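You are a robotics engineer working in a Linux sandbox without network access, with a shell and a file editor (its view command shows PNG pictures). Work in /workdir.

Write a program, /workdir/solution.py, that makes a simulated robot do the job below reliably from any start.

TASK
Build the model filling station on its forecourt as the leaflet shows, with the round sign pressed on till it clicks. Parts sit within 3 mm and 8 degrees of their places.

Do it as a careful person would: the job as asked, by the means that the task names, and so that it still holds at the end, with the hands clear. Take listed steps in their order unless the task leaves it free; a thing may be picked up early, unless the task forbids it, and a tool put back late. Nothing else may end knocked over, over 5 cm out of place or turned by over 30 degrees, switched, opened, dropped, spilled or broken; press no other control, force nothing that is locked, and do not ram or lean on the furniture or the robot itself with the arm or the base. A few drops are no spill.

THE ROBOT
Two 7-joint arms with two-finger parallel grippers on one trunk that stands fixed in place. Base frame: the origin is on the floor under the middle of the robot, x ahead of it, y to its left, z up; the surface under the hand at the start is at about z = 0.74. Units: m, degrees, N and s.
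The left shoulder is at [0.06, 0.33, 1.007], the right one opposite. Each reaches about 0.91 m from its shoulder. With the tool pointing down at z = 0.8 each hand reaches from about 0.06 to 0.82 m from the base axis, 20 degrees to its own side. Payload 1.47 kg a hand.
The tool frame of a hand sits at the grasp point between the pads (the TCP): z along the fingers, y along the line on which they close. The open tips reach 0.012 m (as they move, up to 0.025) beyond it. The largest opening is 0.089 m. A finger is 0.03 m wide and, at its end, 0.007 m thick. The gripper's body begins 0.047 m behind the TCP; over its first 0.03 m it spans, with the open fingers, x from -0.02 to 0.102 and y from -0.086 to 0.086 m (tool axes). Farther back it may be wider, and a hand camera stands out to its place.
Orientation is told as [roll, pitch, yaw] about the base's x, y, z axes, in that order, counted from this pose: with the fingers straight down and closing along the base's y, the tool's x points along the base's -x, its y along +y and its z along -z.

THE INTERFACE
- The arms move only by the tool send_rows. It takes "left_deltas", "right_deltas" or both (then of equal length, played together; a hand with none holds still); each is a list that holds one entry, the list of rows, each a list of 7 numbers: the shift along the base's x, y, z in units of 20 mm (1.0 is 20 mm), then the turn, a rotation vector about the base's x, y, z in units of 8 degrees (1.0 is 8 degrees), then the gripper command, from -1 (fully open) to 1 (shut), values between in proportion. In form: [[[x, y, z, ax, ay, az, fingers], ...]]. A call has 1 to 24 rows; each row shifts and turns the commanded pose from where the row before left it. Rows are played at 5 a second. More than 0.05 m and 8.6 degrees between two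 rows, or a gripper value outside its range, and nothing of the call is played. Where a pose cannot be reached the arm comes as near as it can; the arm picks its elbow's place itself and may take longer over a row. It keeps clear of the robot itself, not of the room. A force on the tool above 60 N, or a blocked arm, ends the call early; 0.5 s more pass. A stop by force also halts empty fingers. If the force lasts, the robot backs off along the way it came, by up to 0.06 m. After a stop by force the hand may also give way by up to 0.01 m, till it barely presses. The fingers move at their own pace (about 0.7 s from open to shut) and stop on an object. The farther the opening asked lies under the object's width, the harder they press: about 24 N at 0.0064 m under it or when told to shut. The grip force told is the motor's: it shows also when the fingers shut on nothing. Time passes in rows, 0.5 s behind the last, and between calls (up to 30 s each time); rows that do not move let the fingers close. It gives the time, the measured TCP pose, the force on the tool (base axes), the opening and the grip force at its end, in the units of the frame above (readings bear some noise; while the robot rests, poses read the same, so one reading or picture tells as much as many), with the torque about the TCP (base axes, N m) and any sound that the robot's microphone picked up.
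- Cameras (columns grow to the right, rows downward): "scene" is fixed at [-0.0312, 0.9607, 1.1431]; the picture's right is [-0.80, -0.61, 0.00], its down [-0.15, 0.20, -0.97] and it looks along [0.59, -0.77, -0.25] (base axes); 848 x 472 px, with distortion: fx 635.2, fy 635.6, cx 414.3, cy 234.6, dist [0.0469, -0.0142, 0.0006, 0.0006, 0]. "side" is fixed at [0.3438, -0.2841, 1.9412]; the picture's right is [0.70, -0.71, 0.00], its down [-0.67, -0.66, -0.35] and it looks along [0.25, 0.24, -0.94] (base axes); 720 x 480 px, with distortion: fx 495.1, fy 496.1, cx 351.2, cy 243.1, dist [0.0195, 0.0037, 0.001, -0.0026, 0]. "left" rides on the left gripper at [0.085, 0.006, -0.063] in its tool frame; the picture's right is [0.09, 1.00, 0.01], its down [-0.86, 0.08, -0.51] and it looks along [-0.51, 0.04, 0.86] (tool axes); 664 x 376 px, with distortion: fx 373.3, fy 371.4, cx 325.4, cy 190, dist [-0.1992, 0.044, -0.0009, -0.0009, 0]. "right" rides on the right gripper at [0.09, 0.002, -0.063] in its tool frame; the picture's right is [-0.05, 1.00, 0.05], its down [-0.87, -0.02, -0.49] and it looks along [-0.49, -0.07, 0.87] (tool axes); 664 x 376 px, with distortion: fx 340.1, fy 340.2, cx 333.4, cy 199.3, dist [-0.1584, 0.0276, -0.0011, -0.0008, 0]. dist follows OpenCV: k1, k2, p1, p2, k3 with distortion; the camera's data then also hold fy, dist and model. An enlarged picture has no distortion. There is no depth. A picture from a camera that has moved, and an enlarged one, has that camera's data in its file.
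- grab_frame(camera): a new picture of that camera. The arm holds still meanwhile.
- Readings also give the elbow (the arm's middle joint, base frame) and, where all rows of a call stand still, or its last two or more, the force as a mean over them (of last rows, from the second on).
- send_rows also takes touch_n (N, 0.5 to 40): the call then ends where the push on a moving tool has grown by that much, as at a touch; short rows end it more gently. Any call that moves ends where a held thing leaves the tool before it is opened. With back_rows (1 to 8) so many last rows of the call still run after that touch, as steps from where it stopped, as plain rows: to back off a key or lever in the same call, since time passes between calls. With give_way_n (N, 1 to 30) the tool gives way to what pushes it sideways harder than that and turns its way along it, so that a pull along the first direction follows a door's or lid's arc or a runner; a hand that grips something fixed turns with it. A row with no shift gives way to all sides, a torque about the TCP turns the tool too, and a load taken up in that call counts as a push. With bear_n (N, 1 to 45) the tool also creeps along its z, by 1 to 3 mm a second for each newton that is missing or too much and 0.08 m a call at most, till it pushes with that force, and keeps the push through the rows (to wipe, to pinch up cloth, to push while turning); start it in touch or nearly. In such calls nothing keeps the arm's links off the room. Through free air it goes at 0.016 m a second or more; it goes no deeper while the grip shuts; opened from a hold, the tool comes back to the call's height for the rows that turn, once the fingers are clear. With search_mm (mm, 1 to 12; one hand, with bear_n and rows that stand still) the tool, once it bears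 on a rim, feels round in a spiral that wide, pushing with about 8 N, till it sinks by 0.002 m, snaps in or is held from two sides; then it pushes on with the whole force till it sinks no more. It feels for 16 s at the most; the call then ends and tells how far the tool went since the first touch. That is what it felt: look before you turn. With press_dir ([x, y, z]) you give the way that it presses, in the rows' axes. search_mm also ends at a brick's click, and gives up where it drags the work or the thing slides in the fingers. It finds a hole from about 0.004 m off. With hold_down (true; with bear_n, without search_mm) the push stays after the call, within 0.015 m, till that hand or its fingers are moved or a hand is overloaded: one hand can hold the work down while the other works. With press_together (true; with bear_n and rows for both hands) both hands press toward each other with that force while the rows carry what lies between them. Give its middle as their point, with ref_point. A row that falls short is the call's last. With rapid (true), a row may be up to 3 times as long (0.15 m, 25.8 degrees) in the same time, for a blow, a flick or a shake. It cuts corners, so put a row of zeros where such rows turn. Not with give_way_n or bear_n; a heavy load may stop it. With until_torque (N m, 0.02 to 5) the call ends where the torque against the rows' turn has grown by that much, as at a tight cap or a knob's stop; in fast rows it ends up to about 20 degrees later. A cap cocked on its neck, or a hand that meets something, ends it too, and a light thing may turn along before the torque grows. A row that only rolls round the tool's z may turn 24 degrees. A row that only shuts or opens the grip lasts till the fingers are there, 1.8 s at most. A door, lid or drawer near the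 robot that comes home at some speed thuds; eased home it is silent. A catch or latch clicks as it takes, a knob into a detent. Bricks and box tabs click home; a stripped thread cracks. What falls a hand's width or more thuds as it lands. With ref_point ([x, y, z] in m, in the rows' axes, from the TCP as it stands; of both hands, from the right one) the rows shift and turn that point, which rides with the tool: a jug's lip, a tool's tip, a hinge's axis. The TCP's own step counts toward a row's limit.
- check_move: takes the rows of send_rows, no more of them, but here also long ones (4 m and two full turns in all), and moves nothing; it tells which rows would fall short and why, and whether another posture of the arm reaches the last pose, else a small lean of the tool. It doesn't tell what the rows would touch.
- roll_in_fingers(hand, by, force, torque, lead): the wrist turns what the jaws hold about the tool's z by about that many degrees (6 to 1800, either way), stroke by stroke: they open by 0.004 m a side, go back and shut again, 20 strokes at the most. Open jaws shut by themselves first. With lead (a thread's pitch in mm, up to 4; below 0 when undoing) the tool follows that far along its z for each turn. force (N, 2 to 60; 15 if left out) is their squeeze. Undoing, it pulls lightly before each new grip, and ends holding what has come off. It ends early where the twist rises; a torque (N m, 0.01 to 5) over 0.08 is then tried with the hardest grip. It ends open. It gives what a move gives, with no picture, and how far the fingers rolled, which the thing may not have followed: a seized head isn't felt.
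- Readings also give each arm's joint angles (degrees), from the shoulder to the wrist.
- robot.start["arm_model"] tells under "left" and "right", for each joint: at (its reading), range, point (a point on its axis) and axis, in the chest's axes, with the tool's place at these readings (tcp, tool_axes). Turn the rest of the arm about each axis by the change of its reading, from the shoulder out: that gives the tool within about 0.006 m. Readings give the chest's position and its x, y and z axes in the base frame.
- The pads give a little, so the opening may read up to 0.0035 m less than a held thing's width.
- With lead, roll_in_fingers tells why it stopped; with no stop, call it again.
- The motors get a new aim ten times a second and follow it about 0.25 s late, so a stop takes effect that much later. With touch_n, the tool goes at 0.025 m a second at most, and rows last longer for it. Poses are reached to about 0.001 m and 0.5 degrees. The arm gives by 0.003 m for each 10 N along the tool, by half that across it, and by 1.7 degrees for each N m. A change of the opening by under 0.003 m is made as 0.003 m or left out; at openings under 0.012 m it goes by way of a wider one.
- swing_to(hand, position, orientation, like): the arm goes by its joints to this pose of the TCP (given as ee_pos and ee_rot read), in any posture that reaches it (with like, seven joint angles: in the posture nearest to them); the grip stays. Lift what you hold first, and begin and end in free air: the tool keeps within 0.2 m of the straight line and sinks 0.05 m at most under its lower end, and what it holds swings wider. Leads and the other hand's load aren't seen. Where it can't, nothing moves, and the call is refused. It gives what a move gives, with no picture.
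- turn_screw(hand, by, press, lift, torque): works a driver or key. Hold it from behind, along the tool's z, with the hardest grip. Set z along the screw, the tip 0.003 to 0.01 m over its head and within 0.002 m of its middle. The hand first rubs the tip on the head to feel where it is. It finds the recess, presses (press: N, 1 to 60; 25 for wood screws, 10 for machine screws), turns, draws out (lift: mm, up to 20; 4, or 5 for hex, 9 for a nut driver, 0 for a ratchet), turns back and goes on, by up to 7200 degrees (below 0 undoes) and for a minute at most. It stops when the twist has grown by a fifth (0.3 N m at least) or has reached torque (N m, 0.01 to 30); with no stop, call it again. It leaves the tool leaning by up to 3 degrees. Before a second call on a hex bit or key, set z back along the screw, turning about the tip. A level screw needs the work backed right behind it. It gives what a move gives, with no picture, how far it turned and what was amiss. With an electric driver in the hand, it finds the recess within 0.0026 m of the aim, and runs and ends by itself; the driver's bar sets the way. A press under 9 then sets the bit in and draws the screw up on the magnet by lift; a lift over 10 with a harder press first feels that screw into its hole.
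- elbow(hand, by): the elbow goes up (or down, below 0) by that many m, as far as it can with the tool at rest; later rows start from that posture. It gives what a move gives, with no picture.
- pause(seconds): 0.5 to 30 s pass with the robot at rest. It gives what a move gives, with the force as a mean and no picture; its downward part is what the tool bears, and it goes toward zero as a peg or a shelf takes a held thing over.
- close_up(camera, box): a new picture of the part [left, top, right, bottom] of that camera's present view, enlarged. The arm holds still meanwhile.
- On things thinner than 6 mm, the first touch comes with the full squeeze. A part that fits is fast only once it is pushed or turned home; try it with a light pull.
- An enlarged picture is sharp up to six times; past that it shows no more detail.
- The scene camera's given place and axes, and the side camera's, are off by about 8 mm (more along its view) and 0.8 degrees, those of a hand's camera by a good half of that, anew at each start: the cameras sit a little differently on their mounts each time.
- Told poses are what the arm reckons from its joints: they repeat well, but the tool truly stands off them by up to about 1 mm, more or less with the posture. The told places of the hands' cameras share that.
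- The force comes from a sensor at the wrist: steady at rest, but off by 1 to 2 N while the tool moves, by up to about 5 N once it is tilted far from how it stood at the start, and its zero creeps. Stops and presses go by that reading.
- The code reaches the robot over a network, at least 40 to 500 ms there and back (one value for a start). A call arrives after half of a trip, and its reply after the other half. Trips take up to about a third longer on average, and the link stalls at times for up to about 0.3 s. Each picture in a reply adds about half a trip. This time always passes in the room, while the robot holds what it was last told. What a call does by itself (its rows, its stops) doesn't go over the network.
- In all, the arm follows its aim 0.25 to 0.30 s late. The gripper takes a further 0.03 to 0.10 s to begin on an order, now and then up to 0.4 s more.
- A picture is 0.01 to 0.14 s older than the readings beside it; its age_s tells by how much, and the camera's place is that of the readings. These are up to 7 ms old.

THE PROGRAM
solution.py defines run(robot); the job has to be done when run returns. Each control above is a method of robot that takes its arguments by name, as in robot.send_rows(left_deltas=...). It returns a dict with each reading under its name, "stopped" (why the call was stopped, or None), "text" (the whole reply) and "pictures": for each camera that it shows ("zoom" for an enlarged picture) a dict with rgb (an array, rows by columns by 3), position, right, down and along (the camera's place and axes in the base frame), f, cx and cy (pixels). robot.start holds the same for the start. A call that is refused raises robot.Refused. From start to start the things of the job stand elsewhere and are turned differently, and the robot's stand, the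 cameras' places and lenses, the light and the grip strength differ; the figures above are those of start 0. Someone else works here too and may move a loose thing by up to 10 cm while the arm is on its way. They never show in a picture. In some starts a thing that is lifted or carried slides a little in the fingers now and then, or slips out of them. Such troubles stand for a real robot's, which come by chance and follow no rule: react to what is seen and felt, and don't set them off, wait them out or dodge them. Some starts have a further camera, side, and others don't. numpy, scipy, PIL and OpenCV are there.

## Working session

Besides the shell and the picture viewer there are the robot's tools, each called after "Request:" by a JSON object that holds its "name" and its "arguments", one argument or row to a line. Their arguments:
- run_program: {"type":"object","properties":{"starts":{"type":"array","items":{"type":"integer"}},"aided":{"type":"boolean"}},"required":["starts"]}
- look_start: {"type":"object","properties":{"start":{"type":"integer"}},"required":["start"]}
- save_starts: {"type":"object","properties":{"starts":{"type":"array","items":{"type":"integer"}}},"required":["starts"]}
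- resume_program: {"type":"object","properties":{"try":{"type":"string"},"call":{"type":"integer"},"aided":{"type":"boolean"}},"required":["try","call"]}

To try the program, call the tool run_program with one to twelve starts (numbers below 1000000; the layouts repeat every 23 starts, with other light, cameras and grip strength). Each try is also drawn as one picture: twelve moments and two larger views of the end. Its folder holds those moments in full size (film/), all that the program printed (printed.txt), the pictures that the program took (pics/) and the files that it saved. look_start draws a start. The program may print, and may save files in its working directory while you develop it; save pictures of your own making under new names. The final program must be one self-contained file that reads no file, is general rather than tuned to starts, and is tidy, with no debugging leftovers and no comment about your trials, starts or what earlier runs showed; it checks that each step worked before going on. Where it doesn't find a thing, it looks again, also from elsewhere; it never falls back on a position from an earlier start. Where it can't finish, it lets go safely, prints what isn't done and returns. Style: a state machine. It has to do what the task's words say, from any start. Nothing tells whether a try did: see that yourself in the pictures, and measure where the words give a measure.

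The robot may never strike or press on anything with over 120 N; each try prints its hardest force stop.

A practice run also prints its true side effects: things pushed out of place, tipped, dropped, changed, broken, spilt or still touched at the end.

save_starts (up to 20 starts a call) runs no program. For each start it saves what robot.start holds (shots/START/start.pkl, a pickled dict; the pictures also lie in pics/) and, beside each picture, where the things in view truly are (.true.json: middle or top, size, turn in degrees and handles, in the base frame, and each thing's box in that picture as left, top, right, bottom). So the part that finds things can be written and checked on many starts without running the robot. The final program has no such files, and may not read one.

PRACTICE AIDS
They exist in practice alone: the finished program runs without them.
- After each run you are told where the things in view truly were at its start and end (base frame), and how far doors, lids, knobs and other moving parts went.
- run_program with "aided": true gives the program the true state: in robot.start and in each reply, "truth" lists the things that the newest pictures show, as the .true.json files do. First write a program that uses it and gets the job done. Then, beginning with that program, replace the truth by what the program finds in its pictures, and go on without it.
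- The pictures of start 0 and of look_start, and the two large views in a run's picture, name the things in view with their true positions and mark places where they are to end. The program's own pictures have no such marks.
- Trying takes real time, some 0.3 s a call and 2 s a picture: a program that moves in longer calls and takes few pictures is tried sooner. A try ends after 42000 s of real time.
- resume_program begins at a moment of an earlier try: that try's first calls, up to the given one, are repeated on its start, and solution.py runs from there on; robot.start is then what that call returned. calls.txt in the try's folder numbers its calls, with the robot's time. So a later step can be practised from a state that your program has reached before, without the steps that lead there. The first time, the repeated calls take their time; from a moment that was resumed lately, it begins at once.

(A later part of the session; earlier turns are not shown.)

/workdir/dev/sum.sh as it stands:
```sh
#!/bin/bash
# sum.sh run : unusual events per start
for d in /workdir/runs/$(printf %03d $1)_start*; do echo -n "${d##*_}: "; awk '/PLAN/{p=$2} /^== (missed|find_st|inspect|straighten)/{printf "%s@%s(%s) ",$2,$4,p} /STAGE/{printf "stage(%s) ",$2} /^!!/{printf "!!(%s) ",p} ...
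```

View /workdir/runs/045_start1019/film.png

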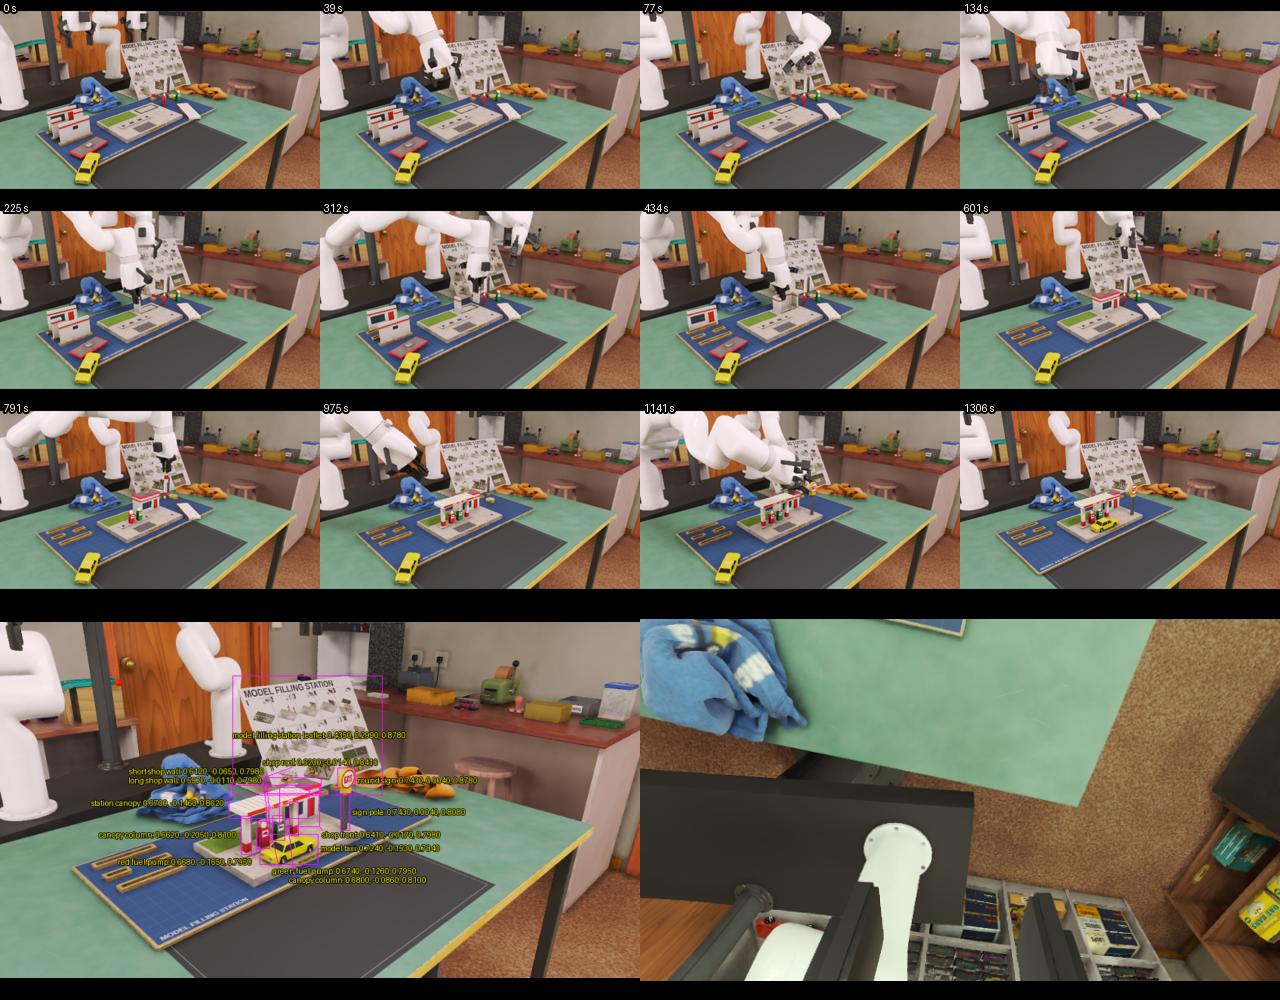

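```bash
cd /workdir && dev/sum.sh 45 | cut -c1-500; cat src/b_shapes.py
```

```text
start1015: missed@353(green) inspect@631(taxi) 
start1017: stage(taxi) inspect@637(taxi) 
start1018: inspect@584(taxi) 
start1019: missed@152(short) inspect@500(canopy) missed@548(pole) stage(taxi) inspect@664(taxi) 
start1020: find_station@149(short) inspect@625(taxi) 


# ---------------------------------------------------------------------------- the kit

# Hue, hue spread, range of saturation, range of brightness.
COLOURS = {
    "white": (0, 999, (-1, 0.26), (0.30, 2)),
    "bright": (0, 999, (-1, 0.26), (0.56, 2)),
    "grey": (0, 999, (-1, 0.36), (0.10, 0.62)),
    "steel": (0, 999, (-1, 0.58), (0.08, 0.62)),
    "dark": (0, 999, (-1, 2), (-1, 0.40)),
    "red": (2, 24, (0.32, 2), (0.12, 2)),
    "yellow": (51, 18, (0.26, 2), (0.22, 2)),
    "green": (138, 36, (0.32, 2), (0.08, 2)),
    "grass": (82, 24, (0.33, 2), (0.20, 2)),
    "board": (214, 24, (0.22, 2), (0.48, 2)),
    "table": (135, 55, (0.07, 0.55), (0.10, 2)),
}
CHANNEL = {name: index for index, name in enumerate(COLOURS)}


class Shape:
    """What a thing looks like, what room it takes and where it can be held.

    Its origin is the middle of its foot, with z up as it stands in the finished model.
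    """

    def __init__(self, name, period=180, ups=(Z,), usual=1, play=0.5):
        self.name = name
        self.ups, self.usual = ups, usual  # the sides that can be uppermost at rest; the first so many often are
        self.play = play  # how far askew it can sit between the pads
        self.sample = 0.04  # the share of its marks that a view must show to count half
        self.twins = spin(Z, np.arange(0, 360, period))  # turns that leave it looking the same
        self.solids = NO_BOXES
        self.edges = np.zeros((0, 4, 3))  # point, normal of one face, of the other, direction
        self.spots = np.zeros((0, 2, 3))  # point, normal
        self.channels = np.zeros(0, int)
        self.weights = np.zeros(0)
        self.holds = []  # (pose with y along the line of closing, width)

    def solid(self, piece):
        self.solids = np.concatenate([self.solids, piece[None]])

    def edge(self, a, b, normal, other_normal):
        count = int(np.clip(norm(b - a) / 2.5, 3, 20))
        rest = np.broadcast_to([normal, other_normal, unit(b - a)], (count, 3, 3))
        points = np.linspace(a, b, count + 2)[1:-1, None]
        self.edges = np.concatenate([self.edges, np.concatenate([points, rest], axis=1)])

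    def outline(self, points, normal, closed=True):
        points, normal = np.array(points, float), unit(np.array(normal, float))
        for a, b in list(zip(points, np.roll(points, -1, axis=0)))[:None if closed else -1]:
            self.edge(a, b, normal, normal)

    def dots(self, points, normals, colour, weight=1.0):
        spots = np.stack(np.broadcast_arrays(points, unit(np.array(normals, float))), axis=1)
        self.spots = np.concatenate([self.spots, spots])
        self.channels = np.r_[self.channels, [CHANNEL[colour]] * len(spots)]
        self.weights = np.r_[self.weights, [weight / len(spots)] * len(spots)]

    def patch(self, piece, faces, colour, weight=1.0, outlined=True):
        """Colours these faces of a box, over whatever colour was there."""
        covered = np.abs(carry(inv(piece), self.spots[:, 0])).max(1, initial=0) < 1.01
        covered &= (self.spots[:, 1] @ np.transpose(faces)).max(1, initial=0) > 0.9
        self.spots, self.channels, self.weights = (
            table[~covered] for table in (self.spots, self.channels, self.weights))
        for normal in faces:
            u, v = np.roll(normal, 1), np.roll(normal, 2)
            counts = [int(np.clip(norm(rotate(piece, side)) / 3, 1, 5)) for side in (u, v)]
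            grid = [normal + a * u + b * v
                    for a, b in itertools.product(*[np.linspace(-1, 1, 2 * n + 1)[1::2] for n in counts])]
            self.dots(carry(piece, np.array(grid)), normal, colour, weight)
            if outlined:
                self.outline(carry(piece, normal + np.array([u + v, u - v, -u - v, v - u])), normal)

    def block(self, piece, colour, weight=1.0):
        self.solid(piece)
        self.patch(piece, [X, -X, Y, -Y, Z, -Z], colour, weight, outlined=False)
        for along, a, b in itertools.product((X, Y, Z), (-1, 1), (-1, 1)):
            u, v = a * np.roll(along, 1), b * np.roll(along, 2)
            self.edge(*carry(piece, np.array([u + v - along, u + v + along])), u, v)

    def hold(self, axis, width, *points):
        closing = pose(turn=unit(np.cross(Y, axis)) * np.degrees(np.arccos(axis[1])))
        self.holds += [(pose(point) @ closing, width) for point in points]

    def join(self, other, place, marked=True):
        """Takes in another shape that stands at this place, with or without its marks."""
        def moved(marks):
            return rotate(place, marks) + np.outer(np.arange(marks.shape[1]) == 0, origin(place))

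        self.solids = np.concatenate([self.solids, place @ other.solids])
        if marked:
            self.edges = np.concatenate([self.edges, moved(other.edges)])
            self.spots = np.concatenate([self.spots, moved(other.spots)])
            self.channels = np.r_[self.channels, other.channels]
            self.weights = np.r_[self.weights, 0.1 * other.weights]

    def finished(self):
        """Shuffles the marks, so that the first few of them stand for all."""
        order = np.random.default_rng(0).permutation
        self.edges = self.edges[order(len(self.edges))]
        mixed = order(len(self.spots))
        self.spots, self.channels, self.weights = self.spots[mixed], self.channels[mixed], self.weights[mixed]
        self.corners = corners(self.solids)
        self.middle = (self.corners.min(0) + self.corners.max(0)) / 2
        self.radius = norm(self.corners - self.middle, axis=1).max()
        self.plain = len(set(self.channels)) == 1
        return self

    def core(self, rest):
        """A copy whose first marks are those that a turn about the upright moves least, in this pose."""
        def order(marks):
            downward = rotate(rest, marks[:, 1:3])[..., 2].max(1) < -0.5
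            return np.argsort(norm(carry(rest, marks[:, 0])[:, :2], axis=1).clip(14) + 999 * downward, kind="stable")

        core, first = copy.copy(self), order(self.spots)
        core.spots, core.channels, core.weights = self.spots[first], self.channels[first], self.weights[first]
        core.edges = self.edges[order(self.edges)]
        return core

    def resting(self, up):
        """Its pose on a level surface through the origin, with this direction of it upward."""
        axis = unit(np.cross(up, Z)) if abs(up[2]) < 1 else X
        turned = spin(axis, np.degrees(np.arccos(up[2]))) @ pose(-self.middle)
        return pose(-Z * carry(turned, self.corners)[:, 2].min()) @ turned


def wall(name, half, period=180):
    shape = Shape(name, period, ups=(Z, Y, X, -Z) + (-Y, -X) * (period == 360))
    shape.block(box(half, 4, (0, 76)), "white")
    shape.patch(box(half, 4, (62, 67)), [Y, -Y], "red", 1.5)
    shape.patch(box(half, 4, (62, 67)), [X, -X], "red", 0.3, outlined=False)
    shape.hold(Y, 8, (0, 0, 70))
    if half < 40:
        shape.hold(X, 2 * half, (0, 0, 68), (0, 0, 40))
    else:
        shape.hold(Y, 8, (-28, 0, 70), (28, 0, 70), (-49, 0, 50), (49, 0, 50))
        shape.hold(Z, 76, (-30, 0, 38), (0, 0, 38), (30, 0, 38))
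    return shape


def short_wall():
    return wall("short wall", 17.6).finished()


def back_wall():
    shape = wall("long wall", 55)
    shape.patch(box(9.5, 4, (43, 55)), [Y, -Y], "dark", 0.7)
    return shape.finished()


def shop_front():
    shape = wall("shop front", 55, period=360)
    for piece, colour in ((box((-46, 6.5), 4, (24.5, 55.3)), "dark"), (box((20, 42.5), 4, (11.3, 55.3)), "red")):
        shape.patch(piece, [-Y], colour, 0.7)
        shape.patch(pose(-2 * origin(piece) * X) @ piece, [Y], "white", 0.7, outlined=False)
    shape.patch(box(9.5, 4, (43, 55)), [Y], "white", 1.0, outlined=False)
    return shape.finished()


def roof():
    shape = Shape("roof", ups=(Z, -Z, Y))
    shape.block(box(58.6, 28.1, (4.2, 11.3)), "red", 0.5)
    shape.patch(box(55.05, 24.75, (4.2, 12.3)), [Z], "grey")
    shape.dots([(x, y, 12) for x in (-50, -25, 0, 25, 50) for y in (-26.5, 26.5)]
               + [(x, y, 12) for x in (-57, 57) for y in (-15, 0, 15)], Z, "red")
    shape.block(box(8.7, 6.6, (12.3, 18.3)), "white", 0.1)
    shape.solid(box(46.5, 17.3, (0, 4.2)))
    shape.patch(box(46.5, 17.3, (4, 11)), [-Z], "white")
    shape.hold(Y, 57, (0, 0, 8.5), (-28, 0, 8.5), (28, 0, 8.5))
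    return shape.finished()


def pump(colour):
    shape = Shape(colour + " pump", ups=(Z, Y, X))
    shape.block(box(10, 7, (0, 46)), colour)
    shape.patch(box(7.1, 7, (29.3, 42)), [Y, -Y], "white", 0.3)
    shape.solid(box(6.5, 4.5, (46, 59)))
    shape.patch(box(5, 4, (49, 58.5)), [Y, -Y, Z], "white", 0.5, outlined=False)
    shape.hold(Y, 14, (0, 0, 40))
    shape.hold(X, 20, (0, 0, 40))
    return shape.finished()


def column():
    shape = Shape("column", period=90, ups=(Z, Y))
    shape.block(box(6, 6, (0, 96)), "white")
    shape.patch(box(6, 6, (15, 33)), [X, -X, Y, -Y], "red", 0.7)
    shape.block(box(3.5, 3.5, (96, 100.5)), "white", 0.1)
    for axis in (X, Y):
        shape.hold(axis, 12, (0, 0, 90), (0, 0, 74), (0, 0, 56))
    return shape.finished()


def canopy():
    shape = Shape("canopy", ups=(Z, -Z, Y))
    shape.block(box(78, 27, (0, 12)), "white")
    shape.patch(box(76, 27, (2, 10)), [Y, -Y], "red", 0.4, outlined=False)
    for x in (-60, 60):
        shape.patch(box((x - 3.8, x + 3.8), 3.8, (0, 1)), [-Z], "grey", 0.3)
    shape.hold(Y, 54, (0, 0, 8.5), (-30, 0, 8.5), (30, 0, 8.5))
    return shape.finished()


def pole():
    shape = Shape("pole", ups=(Z, Y, X))
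    shape.block(box(6, 4, (0, 94)), "steel")
    shape.block(box(4, 2.3, (94, 99.5)), "steel", 0.1)
    for axis, width in ((X, 12), (Y, 8)):
        shape.hold(axis, width, (0, 0, 88), (0, 0, 72), (0, 0, 54))
    return shape.finished()


def sign():
    shape = Shape("sign", ups=(Y, Z), usual=2, play=4)
    shape.block(box(10, 7, (0, 11)), "yellow", 0.5)
    disc = pose(31 * Z)
    spokes = rotate(spin(Y, np.arange(0, 360, 22.5)), X)
    for angle in (0, 45, 90, 135):
        shape.solid(disc @ spin(Y, angle) @ box(21, 5.15, 8.7))
    shape.dots(carry(disc, 22 * spokes), spokes, "yellow")
    for side in (Y, -Y):
        face = pose(5.15 * side) @ disc
        shape.dots(carry(face, 18.5 * spokes), side, "red")
        shape.dots(carry(face, 14.5 * spokes[np.abs(spokes[:, 2]) > 0.6]), side, "white", 0.5)
        for radius, outer in ((22, spokes), (17, side + 0 * spokes)):
            ring = [carry(face, radius * spokes), side + 0 * spokes, outer, np.cross(spokes, Y)]
            shape.edges = np.concatenate([shape.edges] + 2 * [np.stack(ring, axis=1)])
    shape.hold(Y, 10.3, (0, 0, 36))
    for spoke in spokes[[0, 1, 2, -1, -2]]:
        shape.hold(spoke, 44, (0, 0, 31))
    return shape.finished()


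def taxi():
    shape = Shape("taxi", period=360, ups=(Z, Y, -Y), play=2)
    for piece in (box(58, 18.5, (5, 16.5)), box(47, 20.3, (5, 20)), box(41, 20.8, (0, 15)),
                  box((-30, 16), 16.8, (20, 25.5)), box((-26, 11), 15.5, (25.5, 32)), box((-10, -4), 7, (32, 35.7))):
        shape.solid(piece)
    for x, z in (((-52, -36), 20.5), ((-24, -13), 32), ((-1, 9), 32), ((23, 36), 21), ((38, 53), 19.5)):
        shape.patch(box(x, 14, (z - 1, z)), [Z], "yellow", 0.3, outlined=False)
    shape.patch(box((-10.2, -4.1), 7, (34.7, 35.7)), [Z], "white", 0.3)
    shape.patch(box(20, 20.8, (7, 16)), [Y, -Y], "yellow", 0.7, outlined=False)
    for side in (1, -1):
        flank = np.array([1, side, 1])
        shape.outline(flank * [(56.8, 0, 16.9), (56.8, 17.4, 16), (47.3, 19.5, 18.8), (33, 19.8, 19.6), (-34, 19.8, 19.9),
                               (-46.7, 19.6, 19.5), (-56.8, 17.5, 17.9), (-56.8, 0, 18.9)], Z, closed=False)
        for foot, head, pillar in ((-32.1, -23, -3.6), (20.2, 9.6, -1.5)):
            shape.outline(flank * [(foot, 18.1, 20.3), (pillar, 18, 20.1), (pillar, 15.4, 31), (head, 15.5, 31.3)],
                          flank * [0, 1, 0.2])
        shape.dots(flank * [(x, 16.8, 25.5) for x in (-23, -15, -8, 3, 10)], flank * [0, 1, 0.2], "dark", 0.5)
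        arch = np.array([(-9.6, 20, 4.6), (-6, 20.5, 14.8), (0, 21, 17.9), (6, 20.5, 14.8), (9.6, 20, 4.6)])
        shape.outline(flank * np.concatenate([arch - 34 * X, arch + 34 * X]), side * Y, closed=False)
        for head, foot in ((10.7, 20.1), (-26, -33.1)):
            normal = (np.sign(head), 0, 0.8)
            shape.outline(flank * [(head, 0, 31.6), (head, 14, 30.8), (foot, 16.6, 21.2), (foot, 0, 21.3)], normal, False)
            shape.dots(flank * [((head + foot) / 2, y, 26.3) for y in (3, 9)], normal, "dark", 0.2)
        shape.dots(flank * [(57.1, 4, 13.5)], X, "dark", 0.1)
        shape.dots(flank * [(-57.3, 12, 15)], -X, "red", 0.1)
    shape.hold(Y, 42.2, *[(x, 0, 14) for x in (-40, -20, 0, 20, 40)])
    return shape.finished()


def forecourt():
    def level(x, y, half_x, half_y, z):
        return box((x - half_x, x + half_x), (y - half_y, y + half_y), (z - 1, z))

    shape = Shape("forecourt", period=360)
    shape.block(box(150, 95, (-16, 0)), "white", 0.05)
    shape.patch(box(150, 95, (-1, 0)), [Z], "white", outlined=False)
    shape.patch(level(-68, 57, 75, 31, 0.4), [Z], "grass")
    shape.patch(level(-40, -66, 43.5, 22.7, 0), [Z], "grey", 0.2)
    shape.solid(level(-40, -12, 78, 14, 4) @ np.diag([1, 1, 7, 1]) @ pose(-0.86 * Z))
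    for rim in ((82, 58, 55.3, 26.3, 0), (82, 58, 46.7, 17.7, 0), (118, -62, 6.3, 4.3, 0),
                (-100, -12, 6.3, 6.3, 4), (20, -12, 6.3, 6.3, 4),
                (-60, -12, 10.3, 7.3, 4), (-20, -12, 10.3, 7.3, 4), (-100, -66, 1.1, 23, 0), (20, -66, 1.1, 23, 0)):
        shape.outline(carry(level(*rim), np.array([Z + X + Y, Z + X - Y, Z - X - Y, Z - X + Y])), Z)
    return shape.finished()


def holders():
    """The wooden holders that are part of the project board, in the frame of the table under its middle."""
    sockets = [(210, 115, 12.5, 12.5, 10), (265, 115, 12.5, 12.5, 10), (320, 115, 12.5, 10.5, 10)]
    slots = [(-262, 125, 61.5, 10.5, 6), (-262, 20, 61.5, 10.5, 6), (-302, 72, 24, 10.5, 6), (-222, 72, 24, 10.5, 6)]
    return np.array([pose((x, y, 8)) @ box(half_x, half_y, (0, height)) for x, y, half_x, half_y, height in sockets + slots])


def leaflet():
    shape, sheet = Shape("leaflet", period=360), Shape("sheet")
    sheet.dots(lattice(np.arange(-200, 201, 25), [0], np.arange(10, 300, 25)), -Y, "bright", 10)
    sheet.outline([(-210, 0, 300), (-210, 0, 150), (-210, 0, 70), (-210, 0, 0),
                   (210, 0, 0), (210, 0, 70), (210, 0, 150), (210, 0, 300)], -Y, closed=False)
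    sheet.solid(box(214, (0, 12), (0, 304)))
    shape.join(sheet, spin(X, -27))
    shape.solid(box(214, (65, 195), (0, 110)))
    return shape.finished()


@dataclass(eq=False)
class Step:
    """A step of the leaflet: the part, its pose on the forecourt, and how it goes in."""
    shape: Shape
    goal: np.ndarray
    depth: float  # of its seat
    lead: tuple = (0, 0)  # the corner of its foot that is leaned into a tight socket first
    proud: float = 2.2  # how far over its place it may come to rest and still be let go
    clicks: bool = False

    @property
    def side(self):
        return np.array([*self.lead, 0.0])

    @property
    def corner(self):
        return self.side * np.diag(self.shape.solids[0])[:3]

    def entering(self, outward, height, lean=1.0):
        """Its pose over the goal, leaned toward the leading corner and shifted that way."""
        tilt = lean * self.side * np.minimum(4, np.degrees(1 / np.diag(self.shape.solids[0])[:3]))
        return pose(self.corner + outward * self.side + height * Z, np.cross(Z, tilt)) @ pose(-self.corner)


SHORT_WALL, COLUMN = short_wall(), column()
STEPS = [
    Step(SHORT_WALL, pose((31, 58, -10), 90 * Z), 10, (0, 1)),
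    Step(SHORT_WALL, pose((133, 58, -10), 90 * Z), 10, (0, -1)),
    Step(back_wall(), pose((82, 80, -10)), 10, (1, 1)),
    Step(shop_front(), pose((82, 36, -10)), 10, (1, -1)),
    Step(roof(), pose((82, 58, 62)), 4),
    Step(pump("red"), pose((-60, -12, -4)), 8, (-1, -1)),
    Step(pump("green"), pose((-20, -12, -4)), 8, (1, -1)),
    Step(COLUMN, pose((-100, -12, -10)), 14, (-1, -1)),
    Step(COLUMN, pose((20, -12, -10)), 14, (1, -1)),
    Step(canopy(), pose((-40, -12, 86)), 5),
    Step(pole(), pose((118, -62, -12)), 12, (1, -1)),
    Step(sign(), pose((118, -62, 82)), 6, proud=4, clicks=True),
    Step(taxi(), pose((-40, -66, -2)), 2, proud=4),
]
```

Request:
{"name": "run_program", "arguments": {
  "starts": [1021,1022,1023,1024,1025,1026]
}}

```text
start 1021: the program ran to its end; ended at 1204 s after 680 calls; force stops 0; side effects: none; picture: runs/046_start1021/film.png
truly, at the start (base frame, m): shop front middle [0.518, -0.218, 0.78], turned 85.0 degrees; long shop wall middle [0.588, -0.205, 0.78], turned 86.0 degrees; short shop wall middle [0.549, -0.252, 0.78], turned -8.0 degrees; short shop wall middle [0.56, -0.173, 0.78], turned -8.0 degrees; shop roof middle [0.667, -0.24, 0.751], turned -115.0 degrees; red fuel pump middle [0.709, 0.313, 0.771], turned 95.0 degrees; green fuel pump middle [0.668, 0.239, 0.771], turned 141.0 degrees; canopy column middle [0.583, 0.238, 0.792], turned -106.0 degrees; canopy column middle [0.588, 0.315, 0.792], turned -103.0 degrees; station canopy middle [0.846, 0.253, 0.748], turned 0.0 degrees; sign pole middle [0.622, 0.376, 0.792], turned -117.0 degrees; model taxi middle [0.756, -0.291, 0.758], turned -102.0 degrees; round sign middle [0.664, 0.387, 0.747], turned 30.0 degrees;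 club t-shirt middle [0.394, 0.042, 0.771], its own corners (two of the hem, then the upper outer ends) [[0.412, 0.121, 0.736], [0.418, 0.039, 0.735], [0.296, 0.037, 0.737], [0.469, 0.091, 0.738]], the middle of its top edge [0.33, -0.043, 0.736], 17% lying open; model filling station leaflet middle [0.462, 0.435, 0.867], turned 82.0 degrees; blue project board middle [0.663, 0.037, 0.744], turned 82.0 degrees
truly, at the end (base frame, m): shop front middle [0.669, 0.12, 0.786], turned 82.0 degrees; long shop wall middle [0.625, 0.126, 0.786], turned -98.0 degrees; short shop wall middle [0.639, 0.072, 0.786], turned 82.0 degrees; short shop wall middle [0.654, 0.173, 0.786], turned 82.0 degrees; shop roof middle [0.648, 0.123, 0.829], turned 82.0 degrees; red fuel pump middle [0.696, -0.028, 0.783], turned 82.0 degrees; green fuel pump middle [0.702, 0.012, 0.783], turned -98.0 degrees; canopy column middle [0.691, -0.068, 0.798], turned -98.0 degrees; canopy column middle [0.708, 0.051, 0.798], turned -8.0 degrees; station canopy middle [0.699, -0.009, 0.85], turned -98.0 degrees; sign pole middle [0.771, 0.141, 0.796], turned -98.0 degrees; model taxi middle [0.753, -0.016, 0.772], turned 81.0 degrees; round sign middle [0.771, 0.141, 0.866], turned 82.0 degrees; model filling station leaflet middle [0.462, 0.435, 0.867], turned 82.0 degrees
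The filling station is built.
goals shop fr 670,119,786; long wa 627,125,786; short w 641,72,786; short w 656,173,786; roof 648,122,829; red pum 698,-28,783; green p 703,11,783; column 692,-68,798; column 709,51,798; canopy 700,-9,850; pole 772,141,795; taxi 754,-16,773; sign 772,141,866; F [694.1, 32.7, 757.6]
robot 1204 s real 1852 s calls 680 pics 146 MB 618

start 1022: the program ran to its end; ended at 1559 s after 707 calls; force stops 0; side effects: none; picture: runs/046_start1022/film.png
truly, at the start (base frame, m): shop front middle [0.657, 0.256, 0.794], turned 92.0 degrees; long shop wall middle [0.762, 0.259, 0.794], turned 92.0 degrees; short shop wall middle [0.708, 0.298, 0.794], turned -178.0 degrees; short shop wall middle [0.694, 0.199, 0.794], turned -168.0 degrees; shop roof middle [0.589, 0.254, 0.765], turned -70.0 degrees; red fuel pump middle [0.683, -0.271, 0.785], turned -47.0 degrees; green fuel pump middle [0.66, -0.236, 0.785], turned 99.0 degrees; canopy column middle [0.749, -0.236, 0.806], turned 79.0 degrees; canopy column middle [0.779, -0.245, 0.806], turned 109.0 degrees; station canopy middle [0.561, -0.27, 0.762], turned -121.0 degrees; sign pole middle [0.771, -0.343, 0.806], turned 108.0 degrees; model taxi middle [0.508, 0.298, 0.772], turned 85.0 degrees; round sign middle [0.67, -0.308, 0.782], turned 150.0 degrees; plaster forecourt middle [0.614, -0.007, 0.766], turned -88.0 degrees; blue project board middle [0.644, -0.006, 0.758], turned -88.0 degrees
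truly, at the end (base frame, m): shop front middle [0.618, 0.157, 0.771], turned 2.0 degrees; long shop wall middle [0.696, -0.087, 0.8], turned 92.0 degrees; short shop wall middle [0.672, -0.036, 0.8], turned -89.0 degrees; short shop wall middle [0.674, -0.139, 0.8], turned -89.0 degrees; shop roof middle [0.589, 0.259, 0.765], turned -70.0 degrees; red fuel pump middle [0.683, -0.271, 0.785], turned -47.0 degrees; green fuel pump middle [0.66, -0.236, 0.785], turned 99.0 degrees; canopy column middle [0.749, -0.236, 0.806], turned 79.0 degrees; canopy column middle [0.779, -0.245, 0.806], turned 109.0 degrees; station canopy middle [0.561, -0.27, 0.762], turned -121.0 degrees; sign pole middle [0.771, -0.343, 0.806], turned 108.0 degrees; model taxi middle [0.508, 0.298, 0.772], turned 85.0 degrees; round sign middle [0.67, -0.308, 0.782], turned 150.0 degrees
bring: stopped (left hand): the held thing left the tool; the commanded pose is now the measured one
choose: the shop front is not to be seen
choose: there is no way to bring the shop front to its place
take: the shop front is not between the fingers
take: the hand met something on its way to the shop front
choose: the shop front is not to be seen
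choose: the shop front is not to be seen
take: the shop front is not between the fingers
Not done: shop front, roof, red pump, green pump, column, column, canopy, pole, sign, taxi, click of the sign
goals shop fr 652,-88,799; long wa 696,-87,799; short w 673,-37,799; short w 675,-139,799; roof 674,-88,843; red pum 600,53,797; green p 601,13,797; column 599,93,812; column 602,-27,812; canopy 601,33,863; pole 555,-127,809; taxi 547,31,787; sign 555,-127,879; F [614.0, -7.2, 771.4]
robot 1559 s real 2876 s calls 707 pics 210 MB 710

start 1023: the program ran to its end; ended at 1467 s after 843 calls; force stops 0; side effects: none; picture: runs/046_start1023/film.png
truly, at the start (base frame, m): shop front middle [0.732, 0.425, 0.794], turned 81.0 degrees; long shop wall middle [0.649, 0.419, 0.794], turned -90.0 degrees; short shop wall middle [0.685, 0.453, 0.794], turned 172.0 degrees; short shop wall middle [0.682, 0.376, 0.794], turned 179.0 degrees; shop roof middle [0.589, 0.4, 0.766], turned -82.0 degrees; red fuel pump middle [0.634, -0.048, 0.786], turned -83.0 degrees; green fuel pump middle [0.652, -0.096, 0.786], turned 64.0 degrees; canopy column middle [0.744, -0.053, 0.807], turned 92.0 degrees; canopy column middle [0.744, -0.108, 0.807], turned 4.0 degrees; station canopy middle [0.487, -0.115, 0.762], turned -74.0 degrees; sign pole middle [0.73, -0.181, 0.806], turned 76.0 degrees; model taxi middle [0.437, 0.419, 0.769], turned 23.0 degrees; round sign middle [0.675, -0.166, 0.763], turned -50.0 degrees; plaster forecourt middle [0.6, 0.157, 0.766], turned -90.0 degrees; blue project board middle [0.629, 0.157, 0.758], turned -90.0 degrees
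truly, at the end (base frame, m): shop front middle [0.635, 0.074, 0.8], turned -90.0 degrees; long shop wall middle [0.679, 0.074, 0.8], turned -90.0 degrees; short shop wall middle [0.658, 0.126, 0.8], turned -90.0 degrees; short shop wall middle [0.658, 0.023, 0.8], turned -90.0 degrees; shop roof middle [0.658, 0.075, 0.844], turned -90.0 degrees; red fuel pump middle [0.587, 0.216, 0.798], turned -90.0 degrees; green fuel pump middle [0.587, 0.177, 0.798], turned 90.0 degrees; canopy column middle [0.587, 0.137, 0.813], turned -180.0 degrees; canopy column middle [0.587, 0.257, 0.813], turned 0.0 degrees; station canopy middle [0.586, 0.197, 0.864], turned -90.0 degrees; sign pole middle [0.537, 0.038, 0.81], turned -90.0 degrees; model taxi middle [0.534, 0.196, 0.787], turned -90.0 degrees; round sign middle [0.537, 0.038, 0.881], turned 90.0 degrees
bring: stopped (left hand): the held thing left the tool; the commanded pose is now the measured one
take: the pole is not between the fingers
bring: stopped (left hand): the held thing left the tool; the commanded pose is now the measured one
The filling station is built.
goals shop fr 636,75,801; long wa 680,75,801; short w 658,126,801; short w 658,24,801; roof 658,75,844; red pum 587,217,798; green p 587,177,798; column 587,257,813; column 587,137,813; canopy 587,197,865; pole 538,39,811; taxi 533,197,789; sign 538,39,881; F [599.5, 156.9, 772.9]
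robot 1467 s real 2183 s calls 843 pics 202 MB 674

start 1024: the program ran to its end; ended at 1269 s after 668 calls; force stops 0; side effects: fuelstop pump1 is still touched; picture: runs/046_start1024/film.png
truly, at the start (base frame, m): shop front middle [0.671, 0.289, 0.784], turned 92.0 degrees; long shop wall middle [0.776, 0.292, 0.784], turned 92.0 degrees; short shop wall middle [0.698, 0.332, 0.784], turned -179.0 degrees; short shop wall middle [0.702, 0.257, 0.784], turned 179.0 degrees; shop roof middle [0.553, 0.25, 0.756], turned 16.0 degrees; red fuel pump middle [0.706, -0.226, 0.776], turned 102.0 degrees; green fuel pump middle [0.68, -0.196, 0.776], turned -35.0 degrees; canopy column middle [0.773, -0.202, 0.797], turned -177.0 degrees; canopy column middle [0.772, -0.255, 0.797], turned 105.0 degrees; station canopy middle [0.525, -0.249, 0.752], turned -169.0 degrees; sign pole middle [0.786, -0.29, 0.796], turned 92.0 degrees; model taxi middle [0.347, 0.292, 0.755], turned 93.0 degrees; round sign middle [0.7, -0.308, 0.753], turned 90.0 degrees; plaster forecourt middle [0.63, 0.025, 0.756], turned -88.0 degrees; blue project board middle [0.66, 0.026, 0.748], turned -88.0 degrees
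truly, at the end (base frame, m): shop front middle [0.669, -0.055, 0.79], turned -88.0 degrees; long shop wall middle [0.713, -0.054, 0.79], turned 92.0 degrees; short shop wall middle [0.694, -0.106, 0.79], turned -88.0 degrees; short shop wall middle [0.69, -0.004, 0.79], turned -88.0 degrees; shop roof middle [0.692, -0.055, 0.834], turned 92.0 degrees; red fuel pump middle [0.616, 0.085, 0.788], turned -88.0 degrees; green fuel pump middle [0.635, -0.215, 0.776], turned -149.0 degrees; canopy column middle [0.773, -0.202, 0.797], turned -177.0 degrees; canopy column middle [0.772, -0.255, 0.797], turned 105.0 degrees; station canopy middle [0.525, -0.249, 0.752], turned -169.0 degrees; sign pole middle [0.786, -0.29, 0.796], turned 92.0 degrees; model taxi middle [0.347, 0.292, 0.755], turned 93.0 degrees; round sign middle [0.7, -0.308, 0.753], turned 90.0 degrees; plaster forecourt middle [0.63, 0.025, 0.756], turned -88.0 degrees; blue project board middle [0.66, 0.026, 0.748], turned -88.0 degrees; club t-shirt middle [0.926, 0.069, 0.775], its own corners (two of the hem, then the upper outer ends) [[0.923, -0.012, 0.74], [0.902, 0.067, 0.74], [1.022, 0.091, 0.741], [0.861, 0.007, 0.743]], the middle of its top edge [0.974, 0.164, 0.74], 17% lying open
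bring: stopped (right hand): the held thing left the tool; the commanded pose is now the measured one
choose: there is no way to bring the green pump to its place
choose: there is no way to bring the green pump to its place
choose: there is no way to bring the green pump to its place
choose: there is no way to bring the green pump to its place
aim: the green pump is not to be seen in the hand
aim: the green pump is not to be seen in the hand
aim: the green pump is not to be seen in the hand
bring: stopped in row 4 (right hand): the force on the tool changed by as much as was asked; the commanded pose now lies on the row's line, as far along as the tool got
bring: stopped in row 4 (right hand): the force on the tool changed by as much as was asked; the commanded pose now lies on the row's line, as far along as the tool got
bring: stopped in row 4 (right hand): the force on the tool changed by as much as was asked; the commanded pose now lies on the row's line, as far along as the tool got
bring: stopped in row 4 (right hand): the force on the tool changed by as much as was asked; the commanded pose now lies on the row's line, as far along as the tool got
aim: the green pump is not to be seen in the hand
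Not done: green pump, column, column, canopy, pole, sign, taxi, click of the sign
goals shop fr 669,-55,790; long wa 713,-54,790; short w 689,-3,790; short w 693,-105,790; roof 691,-54,834; red pum 616,85,788; green p 618,45,788; column 615,125,803; column 619,5,803; canopy 617,65,854; pole 573,-95,800; taxi 563,63,778; sign 573,-95,870; F [630.4, 25.4, 762.4]
robot 1269 s real 1975 s calls 668 pics 190 MB 620

start 1025: the program ran to its end; ended at 1664 s after 931 calls; force stops 0; side effects: none; picture: runs/046_start1025/film.png
truly, at the start (base frame, m): shop front middle [0.724, 0.444, 0.776], turned -88.0 degrees; long shop wall middle [0.635, 0.421, 0.776], turned -88.0 degrees; short shop wall middle [0.666, 0.456, 0.776], turned -167.0 degrees; short shop wall middle [0.704, 0.371, 0.776], turned -180.0 degrees; shop roof middle [0.363, 0.389, 0.74], turned 100.0 degrees; red fuel pump middle [0.643, -0.105, 0.768], turned 143.0 degrees; green fuel pump middle [0.637, -0.035, 0.768], turned 118.0 degrees; canopy column middle [0.752, -0.067, 0.789], turned -176.0 degrees; canopy column middle [0.748, -0.103, 0.789], turned 92.0 degrees; station canopy middle [0.485, -0.154, 0.744], turned 129.0 degrees; sign pole middle [0.763, -0.144, 0.788], turned 92.0 degrees; model taxi middle [0.564, 0.45, 0.755], turned -46.0 degrees; round sign middle [0.682, -0.078, 0.744], turned 90.0 degrees; plaster forecourt middle [0.594, 0.157, 0.748], turned -88.0 degrees; blue project board middle [0.624, 0.158, 0.74], turned -88.0 degrees
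truly, at the end (base frame, m): shop front middle [0.632, 0.076, 0.782], turned -88.0 degrees; long shop wall middle [0.677, 0.077, 0.782], turned -88.0 degrees; short shop wall middle [0.657, 0.026, 0.782], turned -88.0 degrees; short shop wall middle [0.654, 0.128, 0.782], turned -88.0 degrees; shop roof middle [0.655, 0.077, 0.826], turned -88.0 degrees; red fuel pump middle [0.58, 0.216, 0.78], turned -87.0 degrees; green fuel pump middle [0.581, 0.177, 0.78], turned 92.0 degrees; canopy column middle [0.582, 0.137, 0.795], turned -88.0 degrees; canopy column middle [0.578, 0.256, 0.795], turned 92.0 degrees; station canopy middle [0.581, 0.196, 0.846], turned 92.0 degrees; sign pole middle [0.536, 0.037, 0.792], turned -88.0 degrees; model taxi middle [0.527, 0.196, 0.769], turned -88.0 degrees; round sign middle [0.536, 0.037, 0.863], turned 92.0 degrees
bring: stopped (left hand): the held thing left the tool; the commanded pose is now the measured one
choose: there is no way to bring the shop front to its place
bring: stopped (left hand): the held thing left the tool; the commanded pose is now the measured one
bring: stopped in row 4 (left hand): the held thing left the tool; the commanded pose is now the measured one
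The filling station is built.
goals shop fr 632,77,782; long wa 676,78,782; short w 653,128,782; short w 656,26,782; roof 654,77,825; red pum 580,217,780; green p 581,177,780; column 579,257,794; column 582,137,794; canopy 581,197,846; pole 536,38,792; taxi 527,195,770; sign 536,38,862; F [593.8, 157.5, 754.0]
robot 1664 s real 2542 s calls 931 pics 231 MB 703

start 1026: the program ran to its end; ended at 1197 s after 649 calls; force stops 0; side effects: none; picture: runs/046_start1026/film.png
truly, at the start (base frame, m): shop front middle [0.767, 0.402, 0.796], turned -89.0 degrees; long shop wall middle [0.662, 0.4, 0.796], turned -89.0 degrees; short shop wall middle [0.713, 0.441, 0.796], turned -179.0 degrees; short shop wall middle [0.697, 0.341, 0.796], turned -175.0 degrees; shop roof middle [0.593, 0.37, 0.767], turned 107.0 degrees; red fuel pump middle [0.666, -0.136, 0.787], turned 128.0 degrees; green fuel pump middle [0.67, -0.095, 0.787], turned 100.0 degrees; canopy column middle [0.76, -0.047, 0.808], turned 98.0 degrees; canopy column middle [0.773, -0.105, 0.808], turned 21.0 degrees; station canopy middle [0.468, -0.136, 0.762], turned 40.0 degrees; sign pole middle [0.766, -0.158, 0.808], turned 95.0 degrees; model taxi middle [0.459, 0.458, 0.77], turned 30.0 degrees; round sign middle [0.637, -0.182, 0.764], turned -6.0 degrees; plaster forecourt middle [0.617, 0.137, 0.768], turned -89.0 degrees; blue project board middle [0.647, 0.137, 0.76], turned -89.0 degrees
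truly, at the end (base frame, m): shop front middle [0.653, 0.055, 0.802], turned -89.0 degrees; long shop wall middle [0.698, 0.056, 0.802], turned 91.0 degrees; short shop wall middle [0.675, 0.107, 0.802], turned -89.0 degrees; short shop wall middle [0.677, 0.005, 0.802], turned 91.0 degrees; shop roof middle [0.675, 0.056, 0.845], turned -89.0 degrees; red fuel pump middle [0.603, 0.196, 0.799], turned 91.0 degrees; green fuel pump middle [0.603, 0.156, 0.799], turned 91.0 degrees; canopy column middle [0.602, 0.236, 0.814], turned -179.0 degrees; canopy column middle [0.604, 0.116, 0.814], turned 1.0 degrees; station canopy middle [0.603, 0.176, 0.866], turned 91.0 degrees; sign pole middle [0.556, 0.017, 0.812], turned 91.0 degrees; model taxi middle [0.55, 0.175, 0.788], turned -89.0 degrees; round sign middle [0.556, 0.017, 0.882], turned 92.0 degrees
The filling station is built.
goals shop fr 653,56,802; long wa 697,57,802; short w 674,107,802; short w 676,5,802; roof 675,56,845; red pum 603,197,799; green p 604,157,799; column 602,237,814; column 604,117,814; canopy 603,177,866; pole 556,18,811; taxi 549,176,789; sign 556,18,882; F [615.9, 137.3, 773.6]
robot 1197 s real 1777 s calls 649 pics 144 MB 619
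```

```bash
cd /workdir && dev/sum.sh 46 | cut -c1-600; grep -n -E "^(==|!!)|PLAN|review|shop front 0" runs/046_start1022/log.txt | awk -F: '$1>400' | cut -c1-200 | head -120
```

```text
start1021: inspect@473(canopy) missed@563(sign) stage(taxi) inspect@661(taxi) 
start1022: !!(shop) !!(shop) !!(shop) stage(shop) !!(shop) stage(shop) !!(shop) !!(shop) !!(shop) stage(shop) !!(shop) 
start1023: !!(short) !!(pole) stage(taxi) !!(taxi) inspect@827(taxi) 
start1024: !!(green) !!(green) !!(green) !!(green) !!(green) stage(green) !!(green) !!(green) !!(green) !!(green) !!(green) !!(green) !!(green) !!(green) 
start1025: !!(shop) !!(shop) stage(shop) missed@403(shop) !!(red) !!(canopy) inspect@916(taxi) 
start1026: stage(taxi) inspect@635(taxi) 
406:     shop front 0.30 [605.0, 179.5, 771.8] [85.7, -0.1, 1.4]
409:== choose call 273 real 1003
418:   review 12s missing ['shop front'] 
421:!! Trouble('the shop front is not to be seen')
422:== recover call 281 real 1051
425:== survey call 283 real 1066
471:   review 29s missing ['shop front'] 
481:   review 96s missing [] 
491:     shop front 0.28 [604.6, 179.3, 771.1] [84.7, -0.0, 1.6]
494:== choose call 327 real 1281
505:   review 11s missing [] 
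508:     shop front 0.32 [640.1, -17.9, 771.7] [-0.9, 5.0, -12.8]
509:!! Trouble('there is no way to bring the shop front to its place')
510:== recover call 337 real 1399
513:== survey call 339 real 1426
559:   review 29s missing ['shop front'] 
569:   review 104s missing [] 
579:     shop front 0.28 [606.3, 178.3, 772.3] [85.3, -1.0, -0.8]
582:== choose call 383 real 1647
594:   review 4s missing [] 
597:     shop front 0.28 [604.5, 178.6, 772.1] [83.5, -0.2, 1.4]
598:   PLAN shop front left w76.0 tilt 21/70 [25.4, 19.5, 38.0] [90.0, 0.0, -20.0] STAGE
599:== approach call 394 real 1705
605:== take call 398 real 1721
610:!! Trouble('the shop front is not between the fingers')
611:== recover call 402 real 1729
616:== survey call 406 real 1738
664:   review 28s missing [] 
666:     shop front 0.32 [608.2, 180.2, 768.5] [81.8, -1.0, 1.8] 
677:== choose call 452 real 1854
688:   review 4s missing [] 
691:     shop front 0.29 [608.6, 179.9, 766.6] [79.0, -0.1, 0.9]
692:   PLAN shop front right w76.0 tilt 70/20 [-42.0, 16.1, 38.0] [90.0, 0.0, 70.0] STAGE
693:== approach call 462 real 1903
701:== take call 468 real 1921
704:!! Trouble('the hand met something on its way to the shop front')
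705:== recover call 470 real 1927
709:== survey call 473 real 1935
752:   review 25s missing [] 
754:     shop front 0.29 [617.0, 180.2, 766.9] [80.4, -1.2, 1.2] 
765:== choose call 514 real 2036
776:   review 11s missing ['shop front'] 
779:!! Trouble('the shop front is not to be seen')
780:== recover call 524 real 2084
783:== survey call 526 real 2097
828:   review 21s missing ['shop front'] 
838:   review 74s missing [] 
848:     shop front 0.28 [616.4, 181.7, 772.5] [87.4, -0.1, 2.0]
851:== choose call 569 real 2271
861:   review 13s missing ['shop front'] 
864:!! Trouble('the shop front is not to be seen')
865:== recover call 578 real 2322
868:== survey call 580 real 2338
912:   review 24s missing ['shop front'] 
922:   review 89s missing [] 
931:     shop front 0.28 [580.4, -102.2, 772.2] [90.9, -0.6, 91.6]
934:== choose call 622 real 2531
942:   review 4s missing [] 
948:     shop front 0.32 [425.0, -197.0, 748.8] [4.3, -3.0, -169.6]
949:   PLAN shop front left w8.0 tilt 23/20 [0.8, 0.0, 67.9] [180.0, -20.0, 0.0] 
950:== approach call 629 real 2571
958:== choose call 635 real 2585
968:   review 11s missing [] 
970:     shop front 0.32 [517.5, -28.2, 834.9] [-179.2, 0.9, -85.7]
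971:   PLAN shop front left w8.0 tilt 21/70 [47.1, 0.0, 23.0] [0.0, -20.0, 0.0] STAGE
972:== approach call 644 real 2620
980:== take call 650 real 2644
988:!! Trouble('the shop front is not between the fingers')
989:== recover call 657 real 2653
995:== survey call 662 real 2663
1041:   review 26s missing ['shop front'] 
1051:   review 79s missing ['shop front'] 
1063:== choose call 706 real 2852
1064:== give_up call 706 real 2852
1065:== finish call 706 real 2852
```

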